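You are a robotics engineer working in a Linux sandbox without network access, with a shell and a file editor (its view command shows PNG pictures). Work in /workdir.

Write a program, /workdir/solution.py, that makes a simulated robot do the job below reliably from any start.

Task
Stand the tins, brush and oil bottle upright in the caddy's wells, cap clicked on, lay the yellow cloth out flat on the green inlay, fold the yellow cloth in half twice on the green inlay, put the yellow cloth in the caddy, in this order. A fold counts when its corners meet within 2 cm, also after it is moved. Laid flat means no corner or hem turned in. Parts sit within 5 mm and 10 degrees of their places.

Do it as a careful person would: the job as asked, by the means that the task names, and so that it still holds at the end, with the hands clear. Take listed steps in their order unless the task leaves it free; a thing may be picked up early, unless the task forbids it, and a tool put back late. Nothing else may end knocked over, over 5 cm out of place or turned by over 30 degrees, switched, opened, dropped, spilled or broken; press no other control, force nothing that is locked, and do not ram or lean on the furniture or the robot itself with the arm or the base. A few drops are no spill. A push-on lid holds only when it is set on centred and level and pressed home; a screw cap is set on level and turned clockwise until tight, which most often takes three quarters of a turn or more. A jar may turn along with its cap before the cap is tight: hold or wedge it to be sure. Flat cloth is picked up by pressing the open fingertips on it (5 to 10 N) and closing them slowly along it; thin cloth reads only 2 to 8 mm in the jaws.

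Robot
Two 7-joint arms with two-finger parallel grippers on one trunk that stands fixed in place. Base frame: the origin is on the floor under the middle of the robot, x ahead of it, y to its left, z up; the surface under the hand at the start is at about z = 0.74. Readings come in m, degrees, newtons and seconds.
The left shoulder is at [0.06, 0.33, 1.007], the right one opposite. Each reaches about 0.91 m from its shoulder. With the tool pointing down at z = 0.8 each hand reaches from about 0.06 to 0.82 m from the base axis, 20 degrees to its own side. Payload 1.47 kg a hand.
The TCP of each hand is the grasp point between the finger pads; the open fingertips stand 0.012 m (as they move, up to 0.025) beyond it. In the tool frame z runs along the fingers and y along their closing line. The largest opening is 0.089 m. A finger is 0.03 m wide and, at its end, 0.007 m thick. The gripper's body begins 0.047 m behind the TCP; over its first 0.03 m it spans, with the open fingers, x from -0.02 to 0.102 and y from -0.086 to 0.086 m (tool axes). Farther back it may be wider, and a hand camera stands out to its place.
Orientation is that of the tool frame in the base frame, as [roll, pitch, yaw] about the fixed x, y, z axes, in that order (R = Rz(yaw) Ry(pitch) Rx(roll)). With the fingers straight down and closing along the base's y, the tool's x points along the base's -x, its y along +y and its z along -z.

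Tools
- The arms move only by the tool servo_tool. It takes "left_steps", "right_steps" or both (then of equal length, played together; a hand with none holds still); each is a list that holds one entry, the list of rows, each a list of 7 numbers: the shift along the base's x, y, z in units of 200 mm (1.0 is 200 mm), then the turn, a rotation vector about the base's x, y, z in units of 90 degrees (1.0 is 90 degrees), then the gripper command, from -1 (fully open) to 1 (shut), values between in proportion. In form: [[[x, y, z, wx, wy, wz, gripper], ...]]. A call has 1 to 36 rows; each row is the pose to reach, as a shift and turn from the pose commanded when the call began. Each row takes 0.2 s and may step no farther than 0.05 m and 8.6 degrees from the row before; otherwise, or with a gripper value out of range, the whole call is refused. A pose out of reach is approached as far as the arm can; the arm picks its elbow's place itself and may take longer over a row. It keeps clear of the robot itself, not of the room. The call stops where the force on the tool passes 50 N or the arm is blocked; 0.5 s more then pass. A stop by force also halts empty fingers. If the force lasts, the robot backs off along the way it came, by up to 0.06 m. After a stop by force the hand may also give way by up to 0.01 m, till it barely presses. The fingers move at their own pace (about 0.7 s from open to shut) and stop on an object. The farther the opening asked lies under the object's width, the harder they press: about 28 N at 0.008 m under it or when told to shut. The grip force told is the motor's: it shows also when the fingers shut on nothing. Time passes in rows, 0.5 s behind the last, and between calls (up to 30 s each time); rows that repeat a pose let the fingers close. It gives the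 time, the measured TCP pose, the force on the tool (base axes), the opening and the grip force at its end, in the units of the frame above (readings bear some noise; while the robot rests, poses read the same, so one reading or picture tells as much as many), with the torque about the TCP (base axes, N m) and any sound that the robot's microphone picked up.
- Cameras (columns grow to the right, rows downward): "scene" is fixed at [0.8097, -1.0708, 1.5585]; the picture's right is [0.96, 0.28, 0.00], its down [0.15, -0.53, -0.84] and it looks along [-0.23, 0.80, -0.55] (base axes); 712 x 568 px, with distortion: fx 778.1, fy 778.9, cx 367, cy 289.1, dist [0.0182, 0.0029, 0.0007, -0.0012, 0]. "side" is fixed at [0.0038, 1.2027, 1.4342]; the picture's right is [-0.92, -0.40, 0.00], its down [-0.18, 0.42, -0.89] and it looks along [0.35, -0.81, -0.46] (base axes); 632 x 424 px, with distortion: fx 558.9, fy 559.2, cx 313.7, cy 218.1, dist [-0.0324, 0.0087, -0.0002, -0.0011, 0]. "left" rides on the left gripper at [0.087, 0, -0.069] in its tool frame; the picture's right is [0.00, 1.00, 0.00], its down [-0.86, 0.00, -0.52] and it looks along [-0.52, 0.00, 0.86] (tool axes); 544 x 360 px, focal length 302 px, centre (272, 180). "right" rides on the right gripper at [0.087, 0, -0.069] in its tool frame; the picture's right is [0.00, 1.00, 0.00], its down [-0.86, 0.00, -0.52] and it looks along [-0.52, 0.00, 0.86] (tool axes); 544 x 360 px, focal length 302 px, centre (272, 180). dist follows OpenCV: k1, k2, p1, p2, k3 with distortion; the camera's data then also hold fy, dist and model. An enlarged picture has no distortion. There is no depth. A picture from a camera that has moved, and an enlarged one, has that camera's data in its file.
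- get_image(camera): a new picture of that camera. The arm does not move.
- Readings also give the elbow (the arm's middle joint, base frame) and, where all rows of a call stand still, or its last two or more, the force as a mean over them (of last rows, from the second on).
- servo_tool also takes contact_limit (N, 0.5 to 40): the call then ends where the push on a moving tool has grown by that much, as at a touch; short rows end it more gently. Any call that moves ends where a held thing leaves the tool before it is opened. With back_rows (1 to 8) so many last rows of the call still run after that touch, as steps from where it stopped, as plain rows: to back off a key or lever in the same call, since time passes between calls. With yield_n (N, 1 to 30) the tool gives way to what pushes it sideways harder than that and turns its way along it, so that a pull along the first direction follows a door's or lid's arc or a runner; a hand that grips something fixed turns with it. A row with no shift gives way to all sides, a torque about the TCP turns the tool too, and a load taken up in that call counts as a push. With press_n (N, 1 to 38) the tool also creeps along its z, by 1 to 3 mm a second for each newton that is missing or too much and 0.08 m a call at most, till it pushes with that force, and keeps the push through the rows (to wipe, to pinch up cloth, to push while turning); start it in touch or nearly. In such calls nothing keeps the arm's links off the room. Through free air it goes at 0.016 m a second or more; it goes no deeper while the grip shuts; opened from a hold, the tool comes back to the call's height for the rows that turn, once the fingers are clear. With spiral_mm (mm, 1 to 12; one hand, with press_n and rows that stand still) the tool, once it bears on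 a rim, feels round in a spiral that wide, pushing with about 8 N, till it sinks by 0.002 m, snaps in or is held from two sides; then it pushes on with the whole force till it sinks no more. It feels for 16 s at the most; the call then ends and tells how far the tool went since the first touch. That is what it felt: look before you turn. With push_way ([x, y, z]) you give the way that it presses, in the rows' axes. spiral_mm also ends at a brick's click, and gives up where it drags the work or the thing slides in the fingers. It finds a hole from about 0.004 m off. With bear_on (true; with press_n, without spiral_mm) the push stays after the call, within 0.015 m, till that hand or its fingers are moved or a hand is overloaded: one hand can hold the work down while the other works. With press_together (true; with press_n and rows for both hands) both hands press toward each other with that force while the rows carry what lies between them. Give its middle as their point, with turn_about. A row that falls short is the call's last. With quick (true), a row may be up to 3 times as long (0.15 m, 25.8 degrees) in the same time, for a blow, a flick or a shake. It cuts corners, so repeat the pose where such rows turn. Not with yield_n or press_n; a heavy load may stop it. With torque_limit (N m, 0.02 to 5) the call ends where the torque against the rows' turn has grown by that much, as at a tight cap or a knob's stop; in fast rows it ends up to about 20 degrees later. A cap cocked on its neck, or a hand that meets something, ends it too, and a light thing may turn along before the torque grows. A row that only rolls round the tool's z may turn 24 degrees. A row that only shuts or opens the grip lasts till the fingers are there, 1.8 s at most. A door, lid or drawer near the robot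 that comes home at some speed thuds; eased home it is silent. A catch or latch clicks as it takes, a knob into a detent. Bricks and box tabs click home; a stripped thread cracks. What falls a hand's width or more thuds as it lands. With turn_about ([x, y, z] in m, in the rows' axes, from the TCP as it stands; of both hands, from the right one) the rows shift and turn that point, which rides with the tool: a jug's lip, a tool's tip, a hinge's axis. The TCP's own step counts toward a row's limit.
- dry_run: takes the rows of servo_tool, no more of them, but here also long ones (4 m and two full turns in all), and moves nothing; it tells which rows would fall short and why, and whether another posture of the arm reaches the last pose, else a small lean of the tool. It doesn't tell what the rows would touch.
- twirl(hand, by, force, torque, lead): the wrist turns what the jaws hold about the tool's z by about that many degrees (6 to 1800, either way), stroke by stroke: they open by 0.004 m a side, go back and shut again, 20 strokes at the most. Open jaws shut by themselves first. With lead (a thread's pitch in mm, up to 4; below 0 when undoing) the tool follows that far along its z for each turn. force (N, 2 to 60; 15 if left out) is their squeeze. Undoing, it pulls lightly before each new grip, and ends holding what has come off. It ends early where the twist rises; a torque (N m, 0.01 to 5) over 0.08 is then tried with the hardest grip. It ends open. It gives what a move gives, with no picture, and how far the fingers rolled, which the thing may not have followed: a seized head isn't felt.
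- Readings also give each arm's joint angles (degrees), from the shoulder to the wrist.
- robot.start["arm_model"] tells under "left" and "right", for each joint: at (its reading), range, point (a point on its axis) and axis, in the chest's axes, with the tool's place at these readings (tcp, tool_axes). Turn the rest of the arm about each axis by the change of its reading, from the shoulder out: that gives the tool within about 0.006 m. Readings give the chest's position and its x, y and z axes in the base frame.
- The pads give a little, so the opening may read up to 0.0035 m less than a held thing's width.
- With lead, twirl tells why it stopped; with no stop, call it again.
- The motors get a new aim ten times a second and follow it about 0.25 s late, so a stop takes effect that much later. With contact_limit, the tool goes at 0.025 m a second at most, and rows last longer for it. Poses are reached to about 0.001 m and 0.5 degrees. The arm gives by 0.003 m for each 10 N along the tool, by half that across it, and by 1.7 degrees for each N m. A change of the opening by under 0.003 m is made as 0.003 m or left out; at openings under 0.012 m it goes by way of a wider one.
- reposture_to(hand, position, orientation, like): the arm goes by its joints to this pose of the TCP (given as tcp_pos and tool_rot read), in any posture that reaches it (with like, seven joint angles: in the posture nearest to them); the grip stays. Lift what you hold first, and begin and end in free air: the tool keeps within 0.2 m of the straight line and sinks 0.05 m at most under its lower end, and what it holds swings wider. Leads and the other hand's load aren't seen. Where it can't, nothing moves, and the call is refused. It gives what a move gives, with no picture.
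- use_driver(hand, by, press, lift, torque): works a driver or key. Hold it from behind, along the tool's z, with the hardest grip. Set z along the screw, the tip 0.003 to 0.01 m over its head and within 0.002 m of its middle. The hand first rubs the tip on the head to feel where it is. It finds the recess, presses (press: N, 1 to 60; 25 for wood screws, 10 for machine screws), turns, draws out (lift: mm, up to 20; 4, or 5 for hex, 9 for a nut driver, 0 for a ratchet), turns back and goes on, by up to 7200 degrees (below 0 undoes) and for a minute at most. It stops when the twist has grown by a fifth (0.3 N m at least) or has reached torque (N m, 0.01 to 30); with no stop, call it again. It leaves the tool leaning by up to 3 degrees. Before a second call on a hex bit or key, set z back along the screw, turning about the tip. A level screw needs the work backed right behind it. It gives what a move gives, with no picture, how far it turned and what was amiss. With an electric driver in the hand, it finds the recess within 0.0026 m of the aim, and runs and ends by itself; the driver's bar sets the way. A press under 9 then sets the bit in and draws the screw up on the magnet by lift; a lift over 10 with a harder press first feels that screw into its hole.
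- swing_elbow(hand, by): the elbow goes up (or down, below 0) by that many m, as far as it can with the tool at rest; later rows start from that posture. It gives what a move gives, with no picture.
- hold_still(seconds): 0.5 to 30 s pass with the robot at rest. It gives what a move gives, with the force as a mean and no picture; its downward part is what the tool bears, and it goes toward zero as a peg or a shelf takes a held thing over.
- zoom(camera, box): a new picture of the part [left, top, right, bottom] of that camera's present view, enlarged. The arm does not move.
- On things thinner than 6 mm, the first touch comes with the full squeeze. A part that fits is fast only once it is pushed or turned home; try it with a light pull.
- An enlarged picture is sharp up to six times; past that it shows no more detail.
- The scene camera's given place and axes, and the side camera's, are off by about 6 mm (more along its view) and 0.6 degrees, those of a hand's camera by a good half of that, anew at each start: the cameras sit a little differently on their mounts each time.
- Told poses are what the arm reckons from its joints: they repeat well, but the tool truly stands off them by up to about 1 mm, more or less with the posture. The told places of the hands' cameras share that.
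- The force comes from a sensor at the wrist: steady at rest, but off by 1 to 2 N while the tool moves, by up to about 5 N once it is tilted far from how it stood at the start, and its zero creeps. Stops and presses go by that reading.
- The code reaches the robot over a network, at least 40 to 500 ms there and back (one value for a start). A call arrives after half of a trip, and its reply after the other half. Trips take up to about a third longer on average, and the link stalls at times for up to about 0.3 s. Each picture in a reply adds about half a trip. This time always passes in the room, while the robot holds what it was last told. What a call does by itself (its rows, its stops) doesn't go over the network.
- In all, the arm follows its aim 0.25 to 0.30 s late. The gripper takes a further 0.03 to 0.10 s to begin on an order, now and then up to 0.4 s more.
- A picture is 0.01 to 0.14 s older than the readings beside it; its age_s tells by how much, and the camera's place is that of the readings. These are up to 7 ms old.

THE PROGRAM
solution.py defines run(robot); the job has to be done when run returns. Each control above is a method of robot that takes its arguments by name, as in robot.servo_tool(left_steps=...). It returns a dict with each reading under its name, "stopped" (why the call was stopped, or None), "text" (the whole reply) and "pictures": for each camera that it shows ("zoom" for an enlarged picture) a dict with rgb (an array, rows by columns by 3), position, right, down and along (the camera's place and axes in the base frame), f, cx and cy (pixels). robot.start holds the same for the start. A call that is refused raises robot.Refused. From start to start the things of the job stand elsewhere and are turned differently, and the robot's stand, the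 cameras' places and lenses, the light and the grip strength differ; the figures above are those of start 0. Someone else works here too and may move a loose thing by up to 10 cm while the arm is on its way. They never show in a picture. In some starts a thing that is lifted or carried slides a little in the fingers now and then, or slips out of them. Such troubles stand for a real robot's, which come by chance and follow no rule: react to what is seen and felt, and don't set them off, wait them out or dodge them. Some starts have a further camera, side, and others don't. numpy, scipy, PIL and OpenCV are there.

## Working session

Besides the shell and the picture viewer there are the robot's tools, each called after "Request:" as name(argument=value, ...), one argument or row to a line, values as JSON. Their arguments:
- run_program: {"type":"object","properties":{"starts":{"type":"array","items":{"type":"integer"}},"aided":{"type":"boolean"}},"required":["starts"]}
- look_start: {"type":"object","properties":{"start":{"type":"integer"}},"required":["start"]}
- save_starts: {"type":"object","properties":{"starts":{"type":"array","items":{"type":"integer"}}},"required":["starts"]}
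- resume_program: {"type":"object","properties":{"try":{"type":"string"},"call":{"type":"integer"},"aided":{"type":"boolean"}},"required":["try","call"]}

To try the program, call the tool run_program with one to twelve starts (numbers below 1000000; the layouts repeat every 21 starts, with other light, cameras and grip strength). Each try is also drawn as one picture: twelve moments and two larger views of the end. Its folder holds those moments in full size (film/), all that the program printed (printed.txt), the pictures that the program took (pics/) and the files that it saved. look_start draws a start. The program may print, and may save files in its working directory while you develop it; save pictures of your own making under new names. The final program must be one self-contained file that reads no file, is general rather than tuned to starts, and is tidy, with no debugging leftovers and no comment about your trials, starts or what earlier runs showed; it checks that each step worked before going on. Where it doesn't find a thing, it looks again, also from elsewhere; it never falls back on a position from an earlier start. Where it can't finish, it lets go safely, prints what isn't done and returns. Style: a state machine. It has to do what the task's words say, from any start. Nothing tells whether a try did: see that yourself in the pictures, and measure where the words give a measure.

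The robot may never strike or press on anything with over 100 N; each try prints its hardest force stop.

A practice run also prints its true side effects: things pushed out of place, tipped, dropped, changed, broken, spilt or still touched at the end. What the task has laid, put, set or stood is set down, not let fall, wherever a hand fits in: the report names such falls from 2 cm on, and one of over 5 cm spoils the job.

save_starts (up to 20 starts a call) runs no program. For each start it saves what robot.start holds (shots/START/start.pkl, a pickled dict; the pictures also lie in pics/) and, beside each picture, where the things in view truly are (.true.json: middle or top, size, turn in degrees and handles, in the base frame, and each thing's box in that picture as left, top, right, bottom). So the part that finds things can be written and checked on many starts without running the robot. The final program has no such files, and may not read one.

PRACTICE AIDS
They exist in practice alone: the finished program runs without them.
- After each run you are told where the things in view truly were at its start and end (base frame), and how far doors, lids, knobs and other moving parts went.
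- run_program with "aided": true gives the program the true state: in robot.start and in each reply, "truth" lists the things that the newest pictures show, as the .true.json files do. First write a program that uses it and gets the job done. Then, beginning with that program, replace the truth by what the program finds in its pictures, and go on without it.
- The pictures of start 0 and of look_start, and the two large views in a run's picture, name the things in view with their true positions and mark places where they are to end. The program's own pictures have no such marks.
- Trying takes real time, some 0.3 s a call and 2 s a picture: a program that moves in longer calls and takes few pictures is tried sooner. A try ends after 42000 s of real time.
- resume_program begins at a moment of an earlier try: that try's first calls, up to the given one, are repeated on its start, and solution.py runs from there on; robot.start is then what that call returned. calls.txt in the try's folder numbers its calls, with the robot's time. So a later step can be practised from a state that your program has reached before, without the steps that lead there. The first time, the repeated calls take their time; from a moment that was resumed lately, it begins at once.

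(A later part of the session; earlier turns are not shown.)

```bash
cd /workdir && cat src/20_camera.py src/50_room.py src/55_scout.py src/90_job.py
```

```text
# ----------------------------------------------------------------------------
# Pictures
# ----------------------------------------------------------------------------

class View:
    """A picture together with the place of its camera."""

    def __init__(self, picture, tool=None, correction=None, grey=None):
        self.rgb = np.ascontiguousarray(picture["rgb"])
        self.grey = usual_grey(self.rgb) if grey is None else grey
        self.position = np.array(picture["position"], float)
        self.axes = np.array([picture["right"], picture["down"], picture["along"]], float).T
        self.focal = np.array([picture["f"], picture.get("fy", picture["f"])], float)
        self.centre = np.array([picture["cx"], picture["cy"]], float) - 0.5
        self.distortion = np.array(picture.get("dist", np.zeros(5)), float)
        self.tool = tool
        self.told = self.position, self.axes
        if correction is not None:
            self.correct(correction)

    def correct(self, correction):
        """Applies a shift and a turn, both in the camera's own axes, to its told place."""
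        position, frame = self.told
        self.position = position + frame @ correction[:3]
        self.axes = frame @ Rotation.from_rotvec(correction[3:6]).as_matrix()

    def project(self, points):
        local = (np.asarray(points, float) - self.position) @ self.axes
        xy = local[..., :2] / np.maximum(local[..., 2:], 1e-4)
        if self.distortion.any():
            k1, k2, p1, p2, k3 = self.distortion
            x, y = np.clip(xy[..., 0], -1.2, 1.2), np.clip(xy[..., 1], -1.2, 1.2)
            r2 = x * x + y * y
            radial = 1 + r2 * (k1 + r2 * (k2 + r2 * k3))
            xy = np.stack([x * radial + 2 * p1 * x * y + p2 * (r2 + 2 * x * x),
                           y * radial + p1 * (r2 + 2 * y * y) + 2 * p2 * x * y], -1)
        return xy * self.focal + self.centre

    def rays(self, pixels):
        xy = (np.asarray(pixels, float) - self.centre) / self.focal
        if self.distortion.any():
            xy = cv2.undistortPoints(xy.reshape(-1, 1, 2), np.eye(3), self.distortion).reshape(xy.shape)
        return np.concatenate([xy, np.ones_like(xy[..., :1])], -1) @ self.axes.T

    def on_level(self, pixels, z):
        """Where the pixels' rays meet the height z."""
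        rays = self.rays(pixels)
        return self.position + rays * ((z - self.position[2]) / np.minimum(rays[..., 2:], -1e-3))

    def shows(self, points, margin=0):
        u = self.project(points)
        height, width = self.rgb.shape[:2]
        return ((u[..., 0] > margin) & (u[..., 0] < width - 1 - margin)
                & (u[..., 1] > margin) & (u[..., 1] < height - 1 - margin))

    def sees(self, points):
        """Which points are in the picture and not behind the camera's own fingers."""
        return self.shows(points, 3) & (self.sample(self.clear, points) > 0.99)

    def sample(self, image, points):
        """The values of an image of this view's size where the points appear."""
        u = np.clip(self.project(points), -9, 9999).astype(np.float32)
        if u.ndim == 2:
            u = np.vstack([u, [(0, 0)]]).astype(np.float32)[None]
            return cv2.remap(image, u, None, cv2.INTER_LINEAR)[0, :-1]
        return cv2.remap(image, u, None, cv2.INTER_LINEAR)

    def tones(self):
        return cv2.GaussianBlur(self.rgb.astype(np.float32), (0, 0), 0.9) / np.float32(self.rgb.mean() + 10)

    def colours(self):
        """How far each pixel is of each named colour (0 to 1), with the table's colour taken as grey."""
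        r, g, b, light = shares(self.rgb * (100 / self.grey))
        light = light / 100
        plain = ramp(np.abs(r - g), 0.07, 0.04) * ramp(np.abs(r - b - 0.02), 0.1, 0.06)
        maps = {"red": ramp(r - g, 0.15, 0.25),
                "yellow": ramp(r - b, 0.1, 0.2) * ramp(r - g, 0.22, 0.16) * ramp(r - g, -0.02, 0.03),
                "cream": plain * ramp(light + 8 * (r - b), 1.45, 1.95),
                "black": plain * ramp(light, 0.75, 0.5),
                "steel": plain * ramp(light, 0.5, 0.8),
                "tan": ramp(r - b, 0.05, 0.1) * ramp(r - b, 0.28, 0.22) * ramp(r - g, 0.0, 0.03),
                "blue": ramp(b - r, 0.12, 0.2) * ramp(b - g, 0.05, 0.11),
                "teal": ramp(b - r, 0.06, 0.11) * ramp(g - r, 0.04, 0.08) * ramp(b - g, 0.08, 0.05),
                "green": ramp(g - r, 0.03, 0.08) * ramp(g - b, 0.015, 0.045)}
        return {name: (image * self.clear).astype(np.float32) for name, image in maps.items()}

    def clear(self):
        """1 in the picture, but 0 where a hand camera's own fingers may hide the room."""
        mask = np.zeros(self.rgb.shape[:2], np.uint8)
        if self.tool is not None:
            half, tip = self.tool[6] / 2, tip_length(self.tool[6])
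            for s in (-1, 1):
                for ys, zs in (((half - 0.003, half + 0.014), (tip + 0.002, -0.03)),
                               ((half - 0.003, half + 0.035), (tip - 0.036, -0.055))):
                    box = np.array([(x, s * y, z) for x in (-0.018, 0.018) for y in ys for z in zs])
                    u = self.project(self.tool[:3] + box @ axes(self.tool).T)
                    cv2.fillConvexPoly(mask, cv2.convexHull(np.round(u).astype(np.int32)), 1)
        return 1 - cv2.dilate(mask, disc(1)).astype(np.float32)


class Plan:
    """A level grid on the table onto which pictures are laid; its rows run along x, its columns along y."""

    def __init__(self, low, high, cell):
        self.low, self.cell = np.array(low, float), cell
        self.shape = tuple(np.round((np.array(high) - self.low) / cell).astype(int))

    def points(self, z):
        i, j = np.indices(self.shape)
        return np.stack([self.low[0] + i * self.cell, self.low[1] + j * self.cell, np.full(self.shape, z)], -1)

    def place(self, index):
        return self.low + np.asarray(index, float) * self.cell

    def index(self, xy):
        return (np.asarray(xy, float)[..., :2] - self.low) / self.cell

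    def value(self, image, xy):
        index = np.moveaxis(np.atleast_2d(self.index(xy)), -1, 0)
        return ndimage.map_coordinates(np.asarray(image, np.float32), index, order=1)

    def lay(self, view, z):
        """The picture laid onto the height z, and where it is valid."""
        points = self.points(z)
        return view.sample(view.rgb, points), view.sees(points)


class Eyes:
    """Takes pictures, with each camera's mounting error taken out as far as it is known."""

    def __init__(self, arms):
        self.arms = arms
        self.correction = {}
        self.grey = {}

    def view(self, camera, picture):
        tool = moved(self.arms.pose(camera), opening=self.arms.width(camera)) if camera in HANDS else None
        return View(picture, tool, self.correction.get(camera), self.grey.get(camera))

    def look(self, camera):
        return self.view(camera, self.arms.call("get_image", camera=camera)["pictures"][camera])

    def zoom(self, camera, whole, points):
        """An enlarged picture of the part of the view `whole` that holds the points."""
        height, width = whole.rgb.shape[:2]
        u = whole.project(points)
        size = np.clip(max(np.ptp(u[:, 0]) / width, np.ptp(u[:, 1]) / height), 1 / 6, 1)
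        half = size * np.array([width, height]) / 2
        middle = np.clip((u.min(0) + u.max(0)) / 2, half, np.array([width, height]) - half)
        box = [int(round(v)) for v in (*(middle - half), *(middle + half))]
        return self.view(camera, self.arms.call("zoom", camera=camera, box=box)["pictures"]["zoom"])


def viewing(target, distance, face=0.0, slant=0.0, opening=WIDE):
    """The hand pose whose camera looks at the target; with no slant it looks straight down,
    with a positive one it stands off to the camera's side of the hand."""
    q = pose((0, 0, 0), face, 31.1 - slant, opening)
    frame = axes(q)
    along = frame @ np.array([-0.517, 0.0, 0.856])
    q[:3] = np.asarray(target, float) - distance * along - frame @ CAMERA_MOUNT
    return q


def shares(rgb, blur=0.8):
    """Each colour's share of a pixel's brightness, and that brightness."""
    image = cv2.GaussianBlur(rgb.astype(np.float32), (0, 0), blur) if blur else rgb.astype(np.float32)
    total = image.sum(-1) + 6
    return image[..., 0] / total, image[..., 1] / total, image[..., 2] / total, total / 3


def ramp(x, low, high):
    return np.clip((x - low) / (high - low), 0, 1)


def usual_grey(rgb):
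    """The middle colour of a picture's paler, nearly colourless pixels."""
    r, g, b, light = shares(rgb)
    tint = np.abs(r - g) + np.abs(b - g) + (light < np.percentile(light, 30))
    return np.maximum(np.median(rgb[tint <= np.percentile(tint, 25)], axis=0), 1.0)


def pieces(mask, least=1):
    """The connected pieces of a mask, largest first."""
    count, labels, stats, _ = cv2.connectedComponentsWithStats(mask.astype(np.uint8))
    order = sorted(range(1, count), key=lambda k: -stats[k, cv2.CC_STAT_AREA])
    return [labels == k for k in order[:12] if stats[k, cv2.CC_STAT_AREA] >= least]


def disc(radius):
    return cv2.getStructuringElement(cv2.MORPH_ELLIPSE, (2 * radius + 1, 2 * radius + 1))


def opened(mask, radius):
    return cv2.morphologyEx(mask.astype(np.uint8), cv2.MORPH_OPEN, disc(radius)) > 0


def closed(mask, radius):
    return cv2.morphologyEx(mask.astype(np.uint8), cv2.MORPH_CLOSE, disc(radius)) > 0


def outline(mask):
    """The outer border of a mask as (row, column) points."""
    borders, _ = cv2.findContours(mask.astype(np.uint8), cv2.RETR_EXTERNAL, cv2.CHAIN_APPROX_NONE)
    return max(borders, key=len)[:, 0, ::-1].astype(float)


# ----------------------------------------------------------------------------
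# The caddy, and where everything stands
# ----------------------------------------------------------------------------

class Caddy:
    """Its own axes start in the middle of its top: x runs along the wells, y from them across the tray."""

    HALF = np.array([0.125, 0.1325])
    HEIGHT, DEPTH, WALL = 0.026, 0.021, 0.005
    TRAY_EDGE, WELL_ROW = -0.0625, -0.0975
    WELLS = {POLISH: (-0.089, 0.0255), WAX: (-0.02, 0.021), BOTTLE: (0.042, 0.0169), BRUSH: (0.098, 0.0079)}

    def __init__(self, top, yaw):
        self.top, self.yaw = np.array(top, float), yaw
        self.frame = turning(np.radians(yaw) * UP)

    def point(self, x, y, z=0.0):
        return self.top + self.frame @ [x, y, z]

    def local(self, points):
        return (points - self.top) @ self.frame

    def well(self, shape):
        """The middle of the floor of the shape's well."""
        return self.point(self.WELLS[shape][0], self.WELL_ROW, -self.DEPTH)

    def tray(self, x=0.0, y=0.0):
        return self.point(x, (self.TRAY_EDGE + self.HALF[1] - self.WALL) / 2 + y, -self.DEPTH)

    def over_tray(self, points):
        x, y, _ = np.moveaxis(self.local(points), -1, 0)
        return (np.abs(x) < self.HALF[0] - self.WALL) & (y > self.TRAY_EDGE) & (y < self.HALF[1] - self.WALL)

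    def distance(self, points):
        (a, b), w, p = self.HALF, self.WALL, self.local(points)
        boxes = np.array([(-a, -b, 0, a, self.TRAY_EDGE), (-a, -b, 0, w - a, b), (a - w, -b, 0, a, b),
                          (-a, b - w, 0, a, b), (-a, -b, -self.DEPTH, a, b)])
        p = p[..., None, :]
        excess = np.concatenate([np.maximum(boxes[:, :2] - p[..., :2], p[..., :2] - boxes[:, 3:]),
                                 p[..., 2:] - boxes[:, 2:3]], -1)
        return beyond(excess).min(-1)

    def edges(self, filled=()):
        a, b = self.HALF
        found = [ring((x, self.WELL_ROW, 0), r, 36) for shape, (x, r) in self.WELLS.items() if shape not in filled]
        found += [line((s * a, 0.006 - b, 0), (s * a, b - 0.006, 0), 30) for s in (-1, 1)]
        found += [line((0.01 - a, y, 0), (a - 0.01, y, 0), 30) for y in (-b, self.TRAY_EDGE, b)]
        return np.vstack([f[0] for f in found]), np.vstack([f[1] for f in found])

    def fit(self, views, slide, filled=(), spread=None):
        """The caddy that suits the pictures' edges, and how well. A spread for the caddy's shift and turn
        that goes on with one for the camera's shift and turn also gives the camera's mounting error."""
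        points, tangents = self.edges(filled)

        def carry(x, view, p):
            if len(x) > 4:
                view.correct(x[4:])
            return self.top + x[:3] + p @ (turning(x[3] * UP) @ self.frame).T

        x, share = fit_edges(views, lambda *_: (points, tangents @ self.frame.T), carry,
                             spread or (slide, slide, 0.0002, 4 * slide), slide)
        return Caddy(self.top + x[:3], self.yaw + np.degrees(x[3])), share, x[4:]

    @classmethod
    def find(cls, view, table, filled=()):
        """The caddy, if the picture shows most of it."""
        plan = Plan((0.15, -0.85), (1.15, 0.45), 0.003)
        teal = view.sample(view.colours["teal"], plan.points(table + cls.HEIGHT)) > 0.5
        for piece in pieces(opened(closed(teal, 3), 2), 1000)[:2]:
            middle, size, angle = cv2.minAreaRect(outline(piece).astype(np.float32))
            if np.abs(np.sort(size) * plan.cell - 2 * cls.HALF).max() < 0.03:
                top = at(plan.place(middle), table + cls.HEIGHT)
                fits = [cls(top, wrap(angle + 90 * k)).fit([view], 0.012, filled) for k in range(4)]
                caddy, share, _ = max(fits, key=lambda fit: fit[1])
                if share > 0.45:
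                    return caddy
        return None


class Room:
    """What is known of the table: its height, the caddy and the places of the parts."""

    def __init__(self):
        self.table = 0.74
        self.caddy = None
        self.places = {}
        self.stowed = []

    def goal(self, shape):
        if shape is CAP:
            return self.goal(BOTTLE)[0] + UP * (CAP_SEAT - BOTTLE.length / 2 + CAP.length / 2), UP
        return self.caddy.well(shape) + UP * shape.length / 2, UP

    def set_caddy(self, caddy):
        self.caddy = caddy
        self.places.update({shape: self.goal(shape) for shape in self.stowed})

    def clearance(self, centres, radii=0.0, without=None):
        """From spheres to the nearest thing, leaving out the part named."""
        distances = [centres[..., 2] - self.table, self.caddy.distance(centres)]
        distances += [shape.distance(place, centres) for shape, place in self.places.items() if shape is not without]
        return float((np.min(distances, axis=0) - radii).min())

    def resting(self, shape, xy, axis):
        """The centres that the shape has when it rests over the points xy."""
        centres = np.concatenate([xy, np.full((len(xy), 1), self.table)], 1)
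        caddy = self.caddy
        inside = (np.abs(caddy.local(centres)[:, :2]) < caddy.HALF).all(1)
        sunk = caddy.over_tray(centres)
        for owner, (_, radius) in caddy.WELLS.items():
            if standing(axis) and radius > shape.hold.width / 2:
                sunk |= np.linalg.norm(xy - caddy.well(owner)[:2], axis=1) < radius - shape.radius + 0.005
        centres[:, 2] += inside * caddy.HEIGHT - sunk * caddy.DEPTH + shape.half_height(axis)
        return centres

    def seeds(self, shape, views):
        """Patches of the shape's colours and of about its size: (view, pixel, height along the shape)."""
        points, _, areas, colours = shape.skin
        keys = sorted(set(colours) & {"red", "cream", "yellow", "blue", "black"})
        for view, colour, least in itertools.product(views, keys, (0.4, 0.9)):
            _, _, stats, middles = cv2.connectedComponentsWithStats((view.colours[colour] > least).astype(np.uint8))
            band = colours == colour
            spots = view.on_level(middles, self.table + 0.02)
            size = stats[:, cv2.CC_STAT_AREA] * (np.linalg.norm(spots - view.position, axis=1) / view.focal[0]) ** 2
            ratio = np.abs(np.log(size / (0.12 * areas[band].sum()) + 1e-9))
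            near = (np.abs(spots[:, :2] - [0.62, -0.1]) < [0.42, 0.6]).all(1)
            for k in [k for k in np.argsort(ratio) if ratio[k] < 1.7 and near[k]][:5]:
                yield view, middles[k], np.average(points[band, 2], weights=areas[band])

    def search(self, shape, views):
        """Places where the shape may rest, by the pictures' colours: [(likeness, place)], best first."""
        grid = np.stack(np.meshgrid(*[np.linspace(-1, 1, 7)] * 2), -1).reshape(-1, 2)

        def best_near(xy, axis, span):
            centres = self.resting(shape, xy + span * grid, axis)
            seeing = [view for view in views if view.sees(centres).mean() > 0.7]
            scores = sum((shape.likeness(view, centres, axis) for view in seeing), np.zeros(len(grid)))
            return scores.max() / (len(seeing) + 0.3 * (len(views) > 1) + 1e-9), (centres[np.argmax(scores)], axis)

        found, tried = [], collections.defaultdict(list)
        for (view, pixel, height), axis in itertools.product(self.seeds(shape, views), shape.resting_axes()):
            spot = view.on_level(pixel, self.table + shape.half_height(axis) + height * axis[2]) - height * axis
            if all(norm(spot - other) > 0.005 for other in tried[tuple(axis)]):
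                tried[tuple(axis)].append(spot)
                found.append(best_near(spot[:2], axis, 0.01))
        found = [best_near(centre[:2], axis, 0.003) for _, (centre, axis) in sorted(found, key=lambda f: -f[0])[:16]]
        return sorted(found, key=lambda f: -f[0])


# ----------------------------------------------------------------------------
# Looking about with the hands' cameras
# ----------------------------------------------------------------------------

class Scout:
    PARKED = {"left": pose((0.36, 0.38, 1.08)), "right": pose((0.36, -0.38, 1.08))}
    LOOKOUTS = (((0.55, -0.27), 90), ((0.47, -0.2), 0), ((0.42, -0.33), -90),
                ((0.5, 0.0), 60), ((0.72, -0.3), 0), ((0.7, 0.0), 20))
    MOUNTING = (0.003, 0.003, 0.006, 0.006, 0.006, 0.006)

    def __init__(self, arms, eyes, room):
        self.arms, self.eyes, self.room = arms, eyes, room

    def travel(self, goals, height=0.11, via=None):
        """Takes one or both hands to poses, over the top of everything on the table."""
        def raised(q):
            return moved(q, UP * max(0, self.room.table + height - lowest(q)))

        starts = {h: self.arms.pose(h) for h in goals}
        stations = [{h: raised(poses[h]) for h in goals} for poses in (starts, via, goals) if poses]
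        way = stations[:1] * 2 if any(stations[0][h][2] > starts[h][2] + 0.005 for h in goals) else []
        for a, b in zip(stations, stations[1:]):
            count = max(int(max(norm(b[h][:3] - a[h][:3]) / 0.13, norm(b[h][3:6] - a[h][3:6]) / 40)) + 1 for h in goals)
            way += [{h: raised(a[h] + (b[h] - a[h]) * k / count) for h in goals} for k in range(1, count + 1)]
        if any(stations[-1][h][2] > goals[h][2] for h in goals):
            way += [stations[-1], goals]
        self.arms.go({h: [poses[h] for poses in way] for h in goals})

    def park(self, *hands):
        self.travel({h: self.PARKED[h] for h in hands})

    def view_of(self, hand, target, distance, slants=(0, -15, -30), faces=range(-135, 136, 15)):
        """Goes to the handiest pose that looks at the target and takes a picture; None if there is none."""
        now, options = self.arms.pose(hand), []
        for (rank, slant), face in itertools.product(enumerate(slants), faces):
            q = viewing(target, distance, wrap(face), slant)
            q[2] += max(0, self.room.table + 0.105 - lowest(q))
            options.append((strain(hand, q) + rank + abs(q[3] - now[3]) / 400 + abs(q[3]) / 300, q))
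        for _, q in sorted((o for o in options if o[0] < np.inf), key=lambda o: o[0])[:3]:
            try:
                self.travel({hand: q})
            except Trouble:
                continue
            return self.eyes.look(hand)
        return None

    def lookout(self, k):
        xy, face = self.LOOKOUTS[k]
        return self.view_of("right", at(xy, self.room.table), 0.48, (0,), (face, face / 2))

    def find_caddy(self):
        """Looks until the caddy shows; returns it with the picture."""
        for k in range(len(self.LOOKOUTS)):
            view = self.lookout(k)
            caddy = view and Caddy.find(view, self.room.table, self.room.stowed)
            if caddy:
                return caddy, view
        raise Trouble("the caddy was not found")

    def measure_caddy(self):
        """Measures the caddy's place from several sides; the first time, also the table's height
        and the right camera's mounting error."""
        room = self.room
        caddy, first = self.find_caddy()
        views = [self.view_of("right", caddy.point(0, -0.07), 0.27, slants, faces)
                 for slants, faces in (((31, 15), (130, 110)), ((0,), (0,)), ((31, 15), (-130, -110)))]
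        views = [first] + [view for view in views if view]
        known = "right" in self.eyes.correction
        spread = None if known else (0.014, 0.014, 0.008, 0.05) + self.MOUNTING
        caddy, share, correction = caddy.fit(views, 0.014, room.stowed, spread)
        log('   caddy', caddy.top, caddy.yaw, share, correction)
        if share < 0.5 or len(views) < 3:
            raise Trouble("the views of the caddy do not agree")
        room.set_caddy(caddy)
        if not known:
            room.table = caddy.top[2] - caddy.HEIGHT
            self.adjust("right", correction, first)

    def calibrate_left(self):
        """Learns the left camera's mounting error from views of the caddy."""
        caddy = self.room.caddy
        faces = outward("left", caddy.top) + np.array([0, -15, 15])
        views = [self.view_of("left", caddy.point(0, 0.03), distance, (-20, -30, -40, -50), faces)
                 for distance in (0.45, 0.3)]
        views = [view for view in views if view]
        if views:
            _, share, correction = caddy.fit(views, 0.014, self.room.stowed, (0.0002,) * 4 + self.MOUNTING)
            log('   left', len(views), share, correction)
            if share > 0.3:
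                return self.adjust("left", correction, views[0])
        raise Trouble("the left camera does not find the caddy where the right one did")

    def adjust(self, hand, correction, view):
        """Keeps a camera's mounting error, and the colour that it gives the table beside the caddy."""
        caddy = self.room.caddy
        beside = np.array([caddy.point(x, y, -caddy.HEIGHT) for x in (-0.2, -0.17, -0.145, 0.145, 0.17, 0.2)
                           for y in np.linspace(-0.12, 0.12, 13)])
        self.eyes.grey[hand] = np.median(view.sample(view.rgb, beside[view.sees(beside)]), axis=0)
        self.eyes.correction[hand] = correction

    def caddy_stands(self, view, least=0.45, slack=0.003):
        """Whether the picture shows the caddy where it was measured."""
        caddy, share, _ = self.room.caddy.fit([view], 0.004, self.room.stowed)
        log('   caddy check', np.round((caddy.top - self.room.caddy.top) * 1000, 1), round(caddy.yaw - self.room.caddy.yaw, 2), round(share, 2))
        return share > least and norm(caddy.top - self.room.caddy.top) < slack


# ----------------------------------------------------------------------------
# The job, as a state machine: each state does one step, checks it and names the next state
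# ----------------------------------------------------------------------------

class Job:
    SETBACKS = 7

    def __init__(self, robot):
        self.arms, self.room = Arms(robot), Room()
        self.scout = Scout(self.arms, Eyes(self.arms), self.room)
        self.stower, self.folder = Stower(self.scout), Folder(self.scout)
        self.setbacks = collections.Counter()
        self.part = self.held = self.sheet = None
        self.clicked = False

    def run(self):
        state = self.get_ready
        while state:
            log('=====', state.__name__, self.part and self.part.name)
            try:
                state = state()
            except Trouble as trouble:
                state = self.recover(trouble)

    def recover(self, trouble):
        """Empties the hands and takes the job up again by looking, unless this step has failed too often."""
        print(f"Setback: {trouble}"); log('TROUBLE', trouble)
        self.setbacks[self.part] += 1
        try:
            if self.stower.holds():
                self.stower.put_back()
            elif self.stower.route:
                self.stower.let_go()
        except Trouble as more:
            print(f"Setback: {more}")
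        if self.setbacks[self.part] > self.SETBACKS:
            return None
        if self.room.caddy is None:
            return self.get_ready
        return self.search_part if self.part else None

    def get_ready(self):
        self.scout.travel({"left": Scout.PARKED["left"], "right": viewing((0.5, -0.27, self.room.table), 0.48, 90)})
        self.scout.measure_caddy()
        return self.next_part

    # The tins, the brush, the bottle and its cap

    def next_part(self):
        self.part = next((shape for shape in PARTS if shape not in self.room.stowed), None)
        if self.part is None:
            return self.find_inlay
        return self.locate_part if self.part in self.room.places else self.search_part

    def search_part(self):
        self.stower.survey(self.part)
        return self.locate_part

    def locate_part(self):
        if not self.stower.locate(self.part):
            raise Trouble(f"the {self.part.name} or a thing near it is not where it was seen")
        (centre, axis), goal = self.room.places[self.part], self.room.goal(self.part)
        return self.check_part if norm(centre - goal[0]) < 0.004 and axis[2] > 0.98 else self.take_part

    def take_part(self):
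        self.stower.plan(self.part)
        self.held = self.stower.pick(self.part)
        return self.carry_part

    def carry_part(self):
        self.stower.carry(self.part)
        self.held = self.stower.regard_held(self.part, self.held)
        return self.put_part

    def put_part(self):
        goal = self.stower.route.goal
        self.stower.put(self.part, self.held, goal)
        return self.locate_part if self.room.caddy.over_tray(goal[0]) else self.check_part

    def check_part(self):
        if not self.stower.is_home(self.part):
            raise Trouble(f"the {self.part.name} does not stand in its place")
        if self.part is CAP and not self.clicked:
            return self.click_cap
        self.room.stowed.append(self.part)
        return self.next_part

    def click_cap(self):
        self.clicked = self.stower.press_cap()
        if not self.clicked:
            raise Trouble("the cap was not heard to click")
        return self.check_part

    # The cloth

    def find_inlay(self):
        self.scout.park("right")
        self.scout.calibrate_left()
        self.folder.find_inlay()
        return None


def run(robot):
    truth0(robot)
    Job(robot).run()
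```

```bash
cd /workdir && cat src/60_grips.py src/65_stower.py dev/debug.py dev/e8.py dev/lab0.py dev/l7.py dev/kv.py
```

```text
# ----------------------------------------------------------------------------
# Planning how a part is taken, carried and put
# ----------------------------------------------------------------------------

# A grip's style: the height on the part where the fingers end, their angle from its axis, the camera's side,
# and the width between the jaws. A part held by its ends lies `height` off the middle of the pads.
Style = collections.namedtuple("Style", "height angle flip width by_ends")
Route = collections.namedtuple("Route", "width take way put start goal")


def grip_pose(shape, place, style, side, margin):
    """The right hand's pose that holds the shape; side is the direction from its axis toward the hand."""
    centre, axis = place
    c, s = heading(style.angle)
    z, x = -c * axis - s * side, s * axis - c * side
    past = PAD if s < 0.01 else min(shape.hold.width / 2 - 0.0015, 0.012)
    if style.by_ends:
        x = np.cross(axis, z)
        tip = centre - past * side + style.height * x
    else:
        tip = centre + (style.height - shape.length / 2) * axis - past * side - PAD * np.sign(90 - style.angle) * x
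    x = style.flip * x
    return pose_of("right", tip - tip_length(style.width) * z, np.stack([x, np.cross(z, x), z], 1), style.width + margin)


class Planner:
    """Ways to move one part in the room as it is now."""

    def __init__(self, room, shape):
        self.room, self.shape = room, shape
        self.known = {}

    def clearance(self, centres, radii=0.0):
        return self.room.clearance(centres, radii, without=self.shape)

    def stances(self, place, style, margins):
        """The poses of a style that are in reach and clear of the room, with their costs, cheapest first."""
        key = (*place[0], *place[1], *style, *margins)
        if key in self.known:
        axis, found = place[1], []
        for side in [at(heading(a), 0) for a in range(0, 360, 15)] if standing(axis) else [UP]:
            for rank, margin in enumerate(margins):
                q = grip_pose(self.shape, place, style, unit(side - (side @ axis) * axis), margin)
                cost = strain("right", q) + strain("right", moved(q, 0.05 * UP))
                if norm(q[4:6]) > 75 or cost == np.inf:
                    break
                centres, radii = hand_spheres(q)
                near = self.clearance(centres + np.array([0.006, 0.02, 0.04])[:, None, None] * UP, radii)
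                if near > 0.003 and self.clearance(centres, radii) > 0.0005:
                    found.append((cost + 0.5 * rank + 200 * max(0, 0.007 - near), q))
                    if near > 0.007:
                        break
        self.known[key] = sorted(found, key=lambda f: f[0])[:8]

    def grips(self, start, goal):
        """Pairs of poses that take the part at the start and put it at the goal, with costs, cheapest first."""
        hold, length, found = self.shape.hold, self.shape.length, []
        holds = [(hold.top, 0), (hold.across, 90), (length - hold.top, 180)]
        if self.room.caddy.over_tray(start[0]):
            holds += [(hold.aslant, a) for a in (33, 38, 43, 48)] + [(length - hold.aslant, 135)]
        styles = [Style(height, angle, flip, hold.width, False) for height, angle in holds for flip in (1, -1)]
        if length < 0.05 and not standing(start[1]) and not standing(goal[1]):
            styles += [Style(off, 90, flip, length, True) for off in (0, -0.007, 0.007) for flip in (1, -1)]
        for style in styles:
            takes = self.stances(start, style, (0.022, 0.013, 0.008))
            puts = self.stances(goal, style, (0.012,)) if takes else []
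            awkward = style.by_ends * (1 + 100 * abs(style.height))
            found += [(a + b + awkward + norm(take[3:6] - put[3:6]) / 200 + abs(take[3]) / 400, style.width, take, put)
                      for (a, take), (b, put) in itertools.product(takes, puts)]
        return sorted(found, key=lambda f: f[0])

    def way(self, start, take, put, mouth):
        """The lowest clear way from above the pose `take` to above `put`, where the part's foot is over `mouth`."""
        held = (self.shape.rims(start) - take[:3]) @ axes(take)

        def lifted(q, foot):
            return moved(q, UP * max(0.01, foot - (q[:3] + held @ axes(q).T)[:, 2].min()))

        def clear(a, b):
            count = int(max(norm(a[:3] - b[:3]) / 0.008, norm(a[3:6] - b[3:6]) / 6)) + 2
            return all(self.clearance(q[:3] + held @ axes(q).T) > 0.0065 and self.clearance(*hand_spheres(q)) > 0.0065
                       for q in np.linspace(a, b, count))

        aside = at(across(unit(put[:2] - take[:2])), 0)
        for extra in (0, 0.012, 0.025, 0.045, 0.07, 0.09):
            level = self.room.caddy.top[2] + 0.009 + extra
            first, last = lifted(take, level), lifted(put, max(level, mouth + 0.009))
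            if not (clear(first, first) and clear(last, last)):
                continue
            if clear(first, last):
                return [first, last]
            for off, share in itertools.product((0, 0.05, -0.05, 0.1, -0.1), (0.7, 0.4, 1.0, 0.0)):
                via = moved(first + share * (last - first), off * aside, z=last[2] if share > 0.5 else None)
                if in_reach("right", via) and clear(first, via) and clear(via, last):
                    return [first, via, via, last]
        return None

    def stopovers(self, start, goal):
        """Places in the tray that the part can be brought to, first those from which it goes on best."""
        shape, found = self.shape, []
        ways = [shape.lying(yaw) for yaw in range(0, 360, 30)] + [UP] * (shape.hold.width > 0.02)
        for x, axis in itertools.product((-0.06, 0.0, 0.06), ways):
            place = (self.room.caddy.tray(x) + shape.half_height(axis) * UP, axis)
            other = norm(place[0] - start[0]) > 0.03 or axis @ start[1] < 0.95
            there = other and self.clearance(shape.rims(place) + 0.02 * UP) > 0.012 and self.grips(start, place)
            if there:
                onward = self.grips(place, goal)
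                found.append((there[0][0] + (2 * onward[0][0] if onward else 50) + abs(x), place))
        return [place for _, place in sorted(found, key=lambda f: f[0])]


# ----------------------------------------------------------------------------
# Finding, taking and putting the parts with the right hand
# ----------------------------------------------------------------------------

class Stower:
    def __init__(self, scout):
        self.scout, self.arms, self.eyes, self.room = scout, scout.arms, scout.eyes, scout.room
        self.route = None

    def close_up(self, view, shape, place):
        return self.eyes.zoom("right", view, place[0] + (shape.rims(place) - place[0]) * (1 + 0.024 / shape.length))

    def survey(self, wanted):
        """Looks over the table from more and more places until the wanted part is made out."""
        room = self.room
        views, loose = [], [shape for shape in PARTS if shape not in room.stowed]
        for k in range(len(Scout.LOOKOUTS)):
            view = self.scout.lookout(k)
            if view and not views and not self.scout.caddy_stands(view):
                self.scout.measure_caddy()
            views = views[-1:] + [view] if view else views
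            if view is None or len(views) < 2:
                continue
            for shape in list(loose):
                found = self.candidates(shape, views)
                log('   survey', k, shape.name, [(round(f[0], 2), np.round(f[1][0], 3).tolist()) for f in found[:1]])
                if found and found[0][0] > 0.5:
                    room.places[shape] = found[0][1]
                    loose.remove(shape)
                else:
                    room.places.pop(shape, None)
            if wanted not in loose:
                return
        raise Trouble(f"the {wanted.name} was not found")

    def candidates(self, shape, views):
        """Places where the part may rest, but for those in another part or in the dark of an empty well."""
        room = self.room
        wells = [room.caddy.well(owner) for owner in Caddy.WELLS if owner not in room.stowed] if shape is CAP else []
        return [(likeness, place) for likeness, place in room.search(shape, views)
                if all(other.distance(p, place[0]) > 0 for other, p in room.places.items() if other is not shape)
                and all(norm((well - place[0])[:2]) > 0.012 for well in wells)]

    def locate(self, shape):
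        """Measures a part's place from close above; False if it is not about where it was last seen."""
        guess = self.room.places[shape][0]
        for _ in range(2):
            view = self.scout.view_of("right", guess, 0.23)
            found = self.candidates(shape, [view]) if view else []
            if not found or found[0][0] < 0.4:
                return False
            best, (centre, _) = max(found, key=lambda f: f[0] - 0.5 * norm(f[1][0] - guess))
            if norm((centre - guess)[:2]) < 0.035:
                break
            guess = centre
        found = [f for f in found if f[0] > best - 0.35 and norm(f[1][0] - centre) < 0.045]
        close = self.eyes.zoom("right", view, centre + (shape.length / 2 + 0.018) * np.vstack([np.eye(3), -np.eye(3)]))
        fits = [(*shape.fit(place, [close], above=self.hidden_below(place)), likeness) for likeness, place in found]
        place, share, _ = max(fits, key=lambda f: f[1] + 0.4 * f[2])
        log('   locate', shape.name, np.round(place[0], 4), np.round(place[1], 2), round(share, 2), round(_, 2)); logtruth(shape, place)
        if share < 0.5:
            return False
        self.room.places[shape] = self.open_end_down(place, close) if shape is CAP else place
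        return self.others_in_place(view, shape)

    def hidden_below(self, place):
        caddy = self.room.caddy
        in_block = (np.abs(caddy.local(place[0])[:2]) < caddy.HALF).all() and not caddy.over_tray(place[0])
        return caddy.top[2] if in_block else 0.0

    def others_in_place(self, view, shape):
        """Whether the taller loose parts that the picture shows are still where they were."""
        return all(other.likeness(view, centre[None], axis)[0] > 0.15
                   for other, (centre, axis) in self.room.places.items()
                   if other is not shape and other not in self.room.stowed and other.half_height(axis) > 0.012
                   and view.sees(other.rims((centre, axis))).all())

    def open_end_down(self, place, top_view):
        """The cap's place with its axis from the open end to the closed one, found by looking into its ends."""
        centre, axis = place

        def hollowness(view, end):
            (middle, way), share = CAP.fit((centre, -end), [view], RESTING, 0.003)
            face, light = middle - way * CAP.length / 2, view.rgb.astype(np.float32).mean(-1) + 2
            inner, rim = (np.median(view.sample(light, face + ring((0, 0, 0), r, 24)[0] @ frame_about(way).T))
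                          for r in (0.004, 0.0077))
            log('   hollow', np.round(end, 2), round(inner / rim, 2), round(share, 2))
            return (0.75 - inner / rim) * (share > 0.4)

        if standing(axis):
            return centre, -UP if hollowness(top_view, UP) > 0 else UP
        evidence = 0.5 * (CAP.fit(place, [top_view])[1] - CAP.fit((centre, -axis), [top_view])[1])
        log('   chamfer', round(evidence, 2))
        for sign in (1, -1) if evidence > 0 else (-1, 1):
            end = -sign * axis
            view = abs(evidence) < 0.3 and self.scout.view_of("right", centre, 0.25, (55, 45),
                                                              azimuth(end) + np.array([0, 20, -20]))
            if view:
                evidence += sign * hollowness(self.close_up(view, CAP, place), end)
        return centre, axis if evidence > 0 else -axis

    def plan(self, shape):
        """How the part gets to its goal, or first into the tray, lying or standing so that it can go on."""
        room, start, goal = self.room, self.room.places[shape], self.room.goal(shape)
        planner = Planner(room, shape)

        def route_to(place, mouth):
            for _, width, take, put in planner.grips(start, place)[:10]:
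                way = planner.way(start, moved(take, opening=width), moved(put, opening=width), mouth)
                if way and self.arms.can_follow("right", [way[0], take] + way + [put]):
                    return Route(width, take, way, put, start, place)
            return None

        route = route_to(goal, room.goal(BOTTLE)[0][2] + BOTTLE.length / 2 if shape is CAP else room.caddy.top[2])
        if route is None:
            for place in planner.stopovers(start, goal)[:6]:
                route = route or route_to(place, room.caddy.top[2])
        if route is None:
            raise Trouble(f"no way was found to carry the {shape.name}")
        log('   route', shape.name, 'take', np.round(route.take, 3).tolist(), 'put', np.round(route.put, 3).tolist(), 'way z', [round(float(q[2]), 3) for q in route.way], np.round(route.goal[1], 2))
        self.route = route

    def holds(self):
        return (self.route is not None and -0.005 < self.arms.width("right") - self.route.width < 0.004
                and self.arms.read("right", "finger_force") > 4)

    def pick(self, shape):
        """Takes the part after a last look at it; returns its place in the tool's axes."""
        arms, route = self.arms, self.route
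        top = shape.rims(route.start)[:, 2].max()
        self.scout.travel({"right": moved(route.take, UP * (top + 0.016 - lowest(route.take)))})
        close = self.close_up(self.eyes.look("right"), shape, route.start)
        place, share = shape.fit(route.start, [close], above=self.hidden_below(route.start))
        off = at((place[0] - route.start[0])[:2], 0)
        log('   hover', np.round(off * 1000, 1), round(np.degrees(np.arccos(min(1, place[1] @ route.start[1]))), 1), round(share, 2))
        if share < 0.4 or place[1] @ route.start[1] < 0.99:
            raise Trouble(f"the {shape.name} has moved")
        off *= 0.5 if norm(off) < 0.0025 else 1
        take = moved(route.take, off)
        arms.move({"right": [moved(arms.pose("right"), off), take]}, step=0.005, contact_limit=5)
        if arms.pose("right")[2] > take[2] + 0.003:
            raise Trouble(f"the fingers met something at the {shape.name}")
        arms.move({"right": [moved(take, opening=route.width - 0.008)] * 2})
        if not self.holds():
            raise Trouble(f"the jaws missed the {shape.name}")
        del self.room.places[shape]
        frame = arms.frame("right")
        return (route.start[0] + off - arms.read("right", "tcp_pos")) @ frame, route.start[1] @ frame

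    def carry(self, shape):
        way = [moved(q, opening=self.arms.opening["right"]) for q in self.route.way]
        self.arms.go({"right": way[:1] * 2 + way[1:]}, step=0.025, turn=6)
        if not self.holds():
            raise Trouble(f"the {shape.name} has slipped out")

    def held_place(self, held):
        frame = self.arms.frame("right")
        return self.arms.read("right", "tcp_pos") + frame @ held[0], frame @ held[1]

    def regard_held(self, shape, held):
        """The part's place in the tool's axes as the camera shows it now."""
        frame, place = self.arms.frame("right"), self.held_place(held)
        close = self.close_up(self.eyes.look("right"), shape, place)
        seen, share = shape.fit(place, [close], (0.004, 0.0002, 0.006, 0.002, 0.12, 0.002), 0.008, frame)
        shift, tilt = seen[0] - place[0], np.degrees(np.arccos(min(1, seen[1] @ place[1])))
        log('   held', np.round(shift @ frame * 1000, 1), round(tilt, 1), round(share, 2)); logtruth(shape, place); logtruth(shape, seen)
        if share < 0.5 or (norm(shift) < 0.002 and tilt < 3):
            return held
        return (seen[0] - self.arms.read("right", "tcp_pos")) @ frame, seen[1] @ frame

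    def pose_for(self, held, goal):
        """The pose near the present one that has the held part at the goal."""
        now, (_, axis) = self.arms.pose("right"), self.held_place(held)
        frame = turning(np.cross(axis, goal[1])) @ self.arms.frame("right")
        face, lean = face_and_lean(frame, now[3])
        return pose(goal[0] - frame @ held[0], face, lean, now[6])

    def lower(self, put):
        """Goes down to a pose until the part bears; returns how far above the pose it came to rest."""
        arms = self.arms
        arms.move({"right": [moved(put, z=arms.pose("right")[2])]}, step=0.005)
        arms.move({"right": [moved(put, -0.0015 * UP)]}, step=0.004, contact_limit=4)
        return arms.pose("right")[2] - put[2]

    def put(self, shape, held, goal):
        """Lowers the held part onto the goal; into a well it feels its way if it lands on the rim."""
        arms, put = self.arms, self.pose_for(held, goal)
        short = self.lower(put)
        log('   put short', round(short * 1000, 1))
        for width in (4, 7) if shape is not CAP and not self.room.caddy.over_tray(goal[0]) else ():
            if short > 0.009 and self.holds():
                arms.move({"right": [arms.pose("right")] * 2}, press_n=8, push_way=[0, 0, -1], spiral_mm=width)
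                if arms.pose("right")[2] - put[2] < short - 0.0015:
                    self.lower(moved(arms.pose("right"), z=put[2]))
                short = arms.pose("right")[2] - put[2]
                log('   spiral short', round(short * 1000, 1))
        if not self.holds():
            raise Trouble(f"the {shape.name} has slipped out")
        if short > 0.009:
            raise Trouble(f"the {shape.name} does not go home")
        self.let_go()
        self.room.places[shape] = goal

    def let_go(self):
        """Opens the jaws a little and draws them straight up."""
        arms = self.arms
        here = moved(arms.pose("right"), opening=max(arms.opening["right"], arms.width("right") + 0.012))
        arms.move({"right": [here, here]})
        self.route = None
        arms.go({"right": [moved(here, 0.012 * UP), moved(here, UP * max(0.02, self.room.table + 0.11 - lowest(here)))]},
                step=0.02)

    def put_back(self):
        """Sets what the hand holds down where it was taken."""
        arms = self.arms
        take = moved(self.route.take, opening=arms.opening["right"])
        self.scout.travel({"right": moved(take, 0.03 * UP)}, height=0.15)
        self.lower(moved(take, -0.004 * UP))
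        self.let_go()

    def is_home(self, shape):
        """Looks whether the part stands upright at its goal, with the caddy where it was."""
        goal = self.room.goal(shape)
        view = self.scout.view_of("right", goal[0], 0.24, (35, 20, -25))
        if view is None:
            return False
        spread = (0.003, 0.003, 0.003 if shape is CAP else 0.0005, 0.05, 0.05, 0.05)
        (centre, axis), share = shape.fit(goal, [self.close_up(view, shape, goal)], spread, above=self.hidden_below(goal))
        log('   CHECK', np.round((centre - goal[0]) * 1000, 1), np.round(axis, 3), share); logtruth(shape, (centre, axis))
        return (share > 0.5 and norm(centre - goal[0]) < 0.0045 and axis[2] > np.cos(np.radians(8))
                and self.scout.caddy_stands(view, 0.3, 0.005))

    def press_cap(self):
        """Presses the cap with the shut fingertips, harder and harder, until it is heard to snap."""
        arms, top = self.arms, self.room.goal(CAP)[0] + UP * CAP.length / 2
        over = by_tip("right", top + 0.015 * UP, 0.0)
        self.scout.travel({"right": over})
        if not arms.move({"right": [moved(over, -0.022 * UP)]}, step=0.003, contact_limit=3):
            raise Trouble("the fingers did not meet the cap")
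        before = arms.snaps
        for force in (10, 19, 28, 38, 38):
            if arms.snaps == before:
                eased = moved(arms.pose("right"), at(np.clip(0.0005 * arms.force("right")[:2], -0.003, 0.003), 0))
                arms.move({"right": [eased] * 6}, press_n=force, push_way=[0, 0, -1])
        arms.shift("right", 0.05 * UP)
        return arms.snaps > before

# ---- development only
import time as _time, pickle as _pickle
_LOG=open('log.txt','w')
def log(*a):
    print(*a,file=_LOG); _LOG.flush()
_call0=Arms.call
_N=[0]; _T0=_time.time(); TRUTH={}
def _call(self,name,**k):
    t=_time.time()
    try: r=_call0(self,name,**k)
    except Trouble as e:
        log('REFUSED',e); raise
    _N[0]+=1
    s=f'#{_N[0]} {name} t={r.get("time_s")} real{_time.time()-t:.0f}'
    if name=='servo_tool':
        s+=' '+str({a:b for a,b in k.items() if 'steps' not in a} or '')
        for h in HANDS:
            if h+'_steps' in k:
                s+=f' n{len(k[h+"_steps"][0])} {h[0].upper()}{np.round(self.pose(h)[:3],4).tolist()}{np.round(self.pose(h)[3:6]).astype(int).tolist()} F{r[h+"_wrist_force"]} w{r[h+"_width"]} g{r[h+"_finger_force"]}'
        extra=[l for l in r['text'].split('\n') if not l.startswith(('time_s','left_','right_','chest','left joints','right joints'))]
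        if extra: s+=' | '+' '.join(extra)[:200]
    elif name=='dry_run': s+=' '+r['text'][:400]
    else: s+=' '+str(k)
    if r.get('truth'):
        for x in r['truth']:
            TRUTH[x['name']+('T' if 'top' in x else '')]=x
    log(s)
    return r
Arms.call=_call
for _x in []: pass
def truth0(robot):
    for x in robot.start.get('truth',[]): TRUTH[x['name']+('T' if 'top' in x else '')]=x
def logcloth(tag=''):
    if 'yellow cloth' not in TRUTH: return None
    t=TRUTH['yellow cloth']; c=np.array(t['own_corners'])
    log('   CLOTH',tag,t['own_corners'],t['lies_open'],t['top_z'],'sides',np.round(np.linalg.norm(c-np.roll(c,-1,0),axis=1),3))
    return c

NAMES={POLISH:'polish tin',WAX:'wax tin',BOTTLE:'oil bottle',CAP:'black bottle cap',BRUSH:'dusting brush'}
def logtruth(shape,place):
    t=TRUTH.get(NAMES[shape])
    if t: log('      vs truth',np.round((place[0]-t['centre'])*1000,1),'truth',t['centre'],t['yaw'],t['tilt'])
_K=[0]
def keep(tag,*things):
    _pickle.dump((things,TRUTH.get('yellow cloth')),open(f'k{_K[0]:02d}_{tag}.pkl','wb')); log('   kept',_K[0],tag); _K[0]+=1
def bare(v):
    return {k:x for k,x in v.__dict__.items() if k not in ('tones','colours','clear')}
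import random
def oracle(sheet):
    """truth marks the clean corners"""
    c=np.array(TRUTH['yellow cloth']['own_corners']); out=[]
    for k in sheet.corners:
        d=np.linalg.norm(c[:,:2]-k.tip,axis=1); j=d.argmin()
        ang=np.degrees(np.arccos(k.sides[0]@k.sides[1]))
        good=d[j]<0.007+0.4*(c[j,2]-0.741) and abs(ang-88)<14
        out.append(k._replace(sharp=1.0 if good else 0.45 if d[j]<0.03 else min(k.sharp,0.1)))
    sheet.__dict__['corners']=out
def run(robot):
    truth0(robot); J=Job(robot); A=J.arms; F=J.folder; J.get_ready()
    J.scout.eyes.look('scene')
    b=TRUTH['dusting brush']; q=pinching(Pinch(np.array(b['centre'][:2]),0,0.035),0.743,b['yaw'],0)
    J.scout.travel({'right':q}); A.move({'right':[moved(q,opening=0)]*3})
    q2=pose(J.room.caddy.point(0.02,-0.122,0.035),0,0,0)
    q2=pose([J.room.caddy.top[0]+0.0,J.room.caddy.top[1]-0.165,q[2]+0.001],0,0,0)
    A.go({'right':[moved(q,(0,0,0.13),opening=0),moved(q2,(0,0,0.13)),q2,moved(q2,opening=0.025),moved(q2,(0,0,0.15),opening=0.025)]})
    J.find_inlay()
    P.update(mode=random.choice(['edge','near']),h=random.choice([0.002,0.004]))
    log('PARAMS',P)
    try:
        for k in range(8):
            sheet=F.look(f'round{k}'); flat=F.is_flat(sheet) and TRUTH['yellow cloth']['lies_open']>0.95
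            if flat or k==7: break
            oracle(sheet)
            P.update(random.choice([dict(w=0.046,b=0.014),dict(w=0.05,b=0.006)]))
            F.spread(sheet)
        print('rounds',k,flat,int(_time.time()-_T0))
        if not flat: return
        for step in (F.fold_first,F.fold_second,F.stow):
            for k in range(3):
                ok=step(sheet)
                if step==F.stow and ok:
                    v=J.scout.view_of('right',J.room.caddy.tray(),0.35); logcloth('end'); keep('tray',[bare(v)],(F.inlay.near,F.inlay.right-0.35))
                else: sheet=F.look(step.__name__)
                if ok: break
    except Trouble as e:
        print(e); log('TROUBLE',e); F.snap('trouble')
    print('end',int(_time.time()-_T0))

def variant():
    k=int(open('/workdir/dev/variant.txt').read()); open('/workdir/dev/variant.txt','w').write(str(k+1)); print('variant',k); return k
def lab(robot,caddy,inlay,left=None):
    truth0(robot); J=Job(robot)
    J.room.set_caddy(Caddy(caddy[:3],caddy[3])); J.room.table=caddy[2]-0.026
    J.folder.inlay=Inlay(*inlay,np.zeros((0,3)))
    if left is not None: J.scout.eyes.correction['left']=np.array(left)
    return J,J.arms,J.folder
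def corners(A,tag=''):
    A.call('zoom',camera='scene',box=[150,100,550,500]); c=np.array(TRUTH['yellow cloth']['own_corners'])
    d=np.linalg.norm(c[:,None]-c[None],axis=2)
    print(tag,(c*1000).round().astype(int).tolist(),'max',round(d.max()*1000),'w',[A.width(h) for h in HANDS]); return c
def logtips(self,tag): corners(self.arms,'  '+tag)
def round_(F,sheet,mode,b,w=0.046,inward=0):
    A,inlay,table=F.arms,F.inlay,F.room.table
    nr,nl,fl,fr=sheet.box; line=unit(nl-nr); ahead=unit(fl-nl); turn=wrap(90-azimuth(line))
    tr,tl=sheet.tips[0].tip,sheet.tips[1].tip
    _,poses=F.pair({'left':Pinch(tl-0.015*line+b*ahead,azimuth(ahead),w),'right':Pinch(tr+0.015*line+b*ahead,azimuth(ahead),w)},turn,True)
    F.pinch(poses); corners(A,' pinched'); F.jaws('p',('left',))
    faces={h:q[3]+turn for h,q in poses.items()}
    span=norm(tip_of(poses['left'])-tip_of(poses['right']))-0.002-inward*0.0003
    y=inlay.middle(0.3)
    def held(x,height,lean=0):
        return {h: by_tip(h, np.array([inlay.near + x, y + SIDE[h] * span / 2, table + height]), faces[h],(lean,-SIDE[h]*inward)) for h in HANDS}
    hang=0.41-b-w/2
    F.follow([held(0.1,0.2),held(0.1,0.42),held(-0.06,0.43),held(-0.06,hang-0.05),held(-0.06,hang-0.05)])
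    end=hang+0.012
    if mode=='high':
        F.follow([held(0.1,0.22),held(0.25,0.1),held(end-0.02,0.045,-20)],step=0.03); corners(A,' laid')
        A.move({h:[moved(A.pose(h),opening=0.03),moved(A.pose(h),(0.015,0,0.01),opening=0.03),moved(A.pose(h),(0.015,0,0.06),opening=0.03)] for h in HANDS})
    if mode=='low':
        F.follow([held(0.1,0.22),held(0.25,0.06),held(end-0.025,0.02),{h:F.resting(h,q,0.005) for h,q in held(end,0).items()}],step=0.03); corners(A,' laid')
        F.let_go({h:(1,0) for h in HANDS},0.005,0.05)
    if mode=='back':
        F.follow([held(0.1,0.25),held(0.3,0.2),held(0.4,0.36),held(0.47,hang+0.03),held(0.47,hang+0.03),held(0.47,hang+0.03)],step=0.03)
        F.snap('far')
        x=0.015+b+w/2
        F.follow([held(0.42,hang-0.01),held(0.3,hang-0.07),held(0.17,0.2),held(x+0.035,0.07),held(x+0.005,0.025),{h:F.resting(h,q,0.004) for h,q in held(x,0).items()}],step=0.03); corners(A,' laid')
        A.move({h:[A.pose(h)]*2 for h in HANDS},press_n=7,push_way=[0,0,-1])
        A.move({h:[moved(A.pose(h),(-s*w/2,0,0),opening=s*w) for s in np.linspace(0.15,1.05,8)] for h in HANDS},press_n=7,push_way=[0,0,-1])
        A.move({h:[moved(A.pose(h),0.05*UP)] for h in HANDS})
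def run(robot):
    k=variant()
    J,A,F=lab(robot,(0.6981,-0.3192,0.7654,-0.04),(0.457,-0.179,0.244),[-3.92e-03,3.06e-04,1.989e-03,-2.107e-03,-3e-05,2.891e-03])
    plan=[[('back',0.031),('back',0.031),('high',0.014),('high',0.014,0.046,10)],[('low',0.014,0.046,10),('low',0.014,0.046,10),('low',0.006,0.05),('back',0.031)]][k]
    for v in plan+[None]:
        sheet=F.look('round'); corners(A,f'{sheet.size.round(4)} {TRUTH["yellow cloth"]["lies_open"]} next {v}')
        if v: round_(F,sheet,*v)
"""kv.py RUNGLOB TAGREGEX cols cell : sheet of kept pictures"""
exec(open('/workdir/dev/env.py').read())
import re
def loadk(f):
    (vs,o),t=pickle.load(open(f,'rb')); return [mk(v) for v in vs],o,t
def render(f,cell=0.002,marks=True):
    vs,(x0,y0),t=loadk(f)
    if '_j_' in f:
        return cv2.resize(bgr(vs[0])[:,92:452],(int(0.5/cell),)*2,interpolation=cv2.INTER_AREA)
    if '_s_' in f:
        v=vs[0]; pts=np.array([[x0+x,y0+y,z] for x in (-0.1,0.45) for y in (-0.1,0.36) for z in (0.66,1.1)])
        u=v.project(pts); a=np.maximum(u.min(0).astype(int),0); b=u.max(0).astype(int)
        im=bgr(v)[a[1]:b[1],a[0]:b[0]]; s=0.5/cell/max(im.shape[:2])*1.0
        return cv2.resize(im,None,fx=s,fy=s,interpolation=cv2.INTER_AREA)
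    plan=Plan((x0-0.02,y0-0.06),(x0+0.48,y0+0.44),cell)
    im=np.zeros((*plan.shape,3),np.uint8)
    for v in vs[::-1]:
        l,ok=plan.lay(v,0.742); im[ok]=l[ok][:,::-1]
    if t and marks:
        for k,c in enumerate(t['own_corners']):
            p=plan.index(vs[0].on_level(vs[0].project(c),0.742))
            cv2.circle(im,(int(p[1]),int(p[0])),3,(255,0,255) if k<2 else (255,255,0),1)
    return np.ascontiguousarray(im[::-1,::-1])
if __name__=='__main__':
    F=[];L=[]
    for d in sorted(glob.glob(f'/workdir/runs/{sys.argv[1]}')):
        for f in sorted(glob.glob(d+'/k*.pkl')):
            if re.search(sys.argv[2],os.path.basename(f)):
                F.append(render(f,float(sys.argv[4]) if len(sys.argv)>4 else 0.002)); L.append(d.split('start')[-1]+':'+os.path.basename(f)[1:-4])
    sheet(F,int(sys.argv[3]) if len(sys.argv)>3 else 7,'/workdir/dev/a.png',1,L)
```

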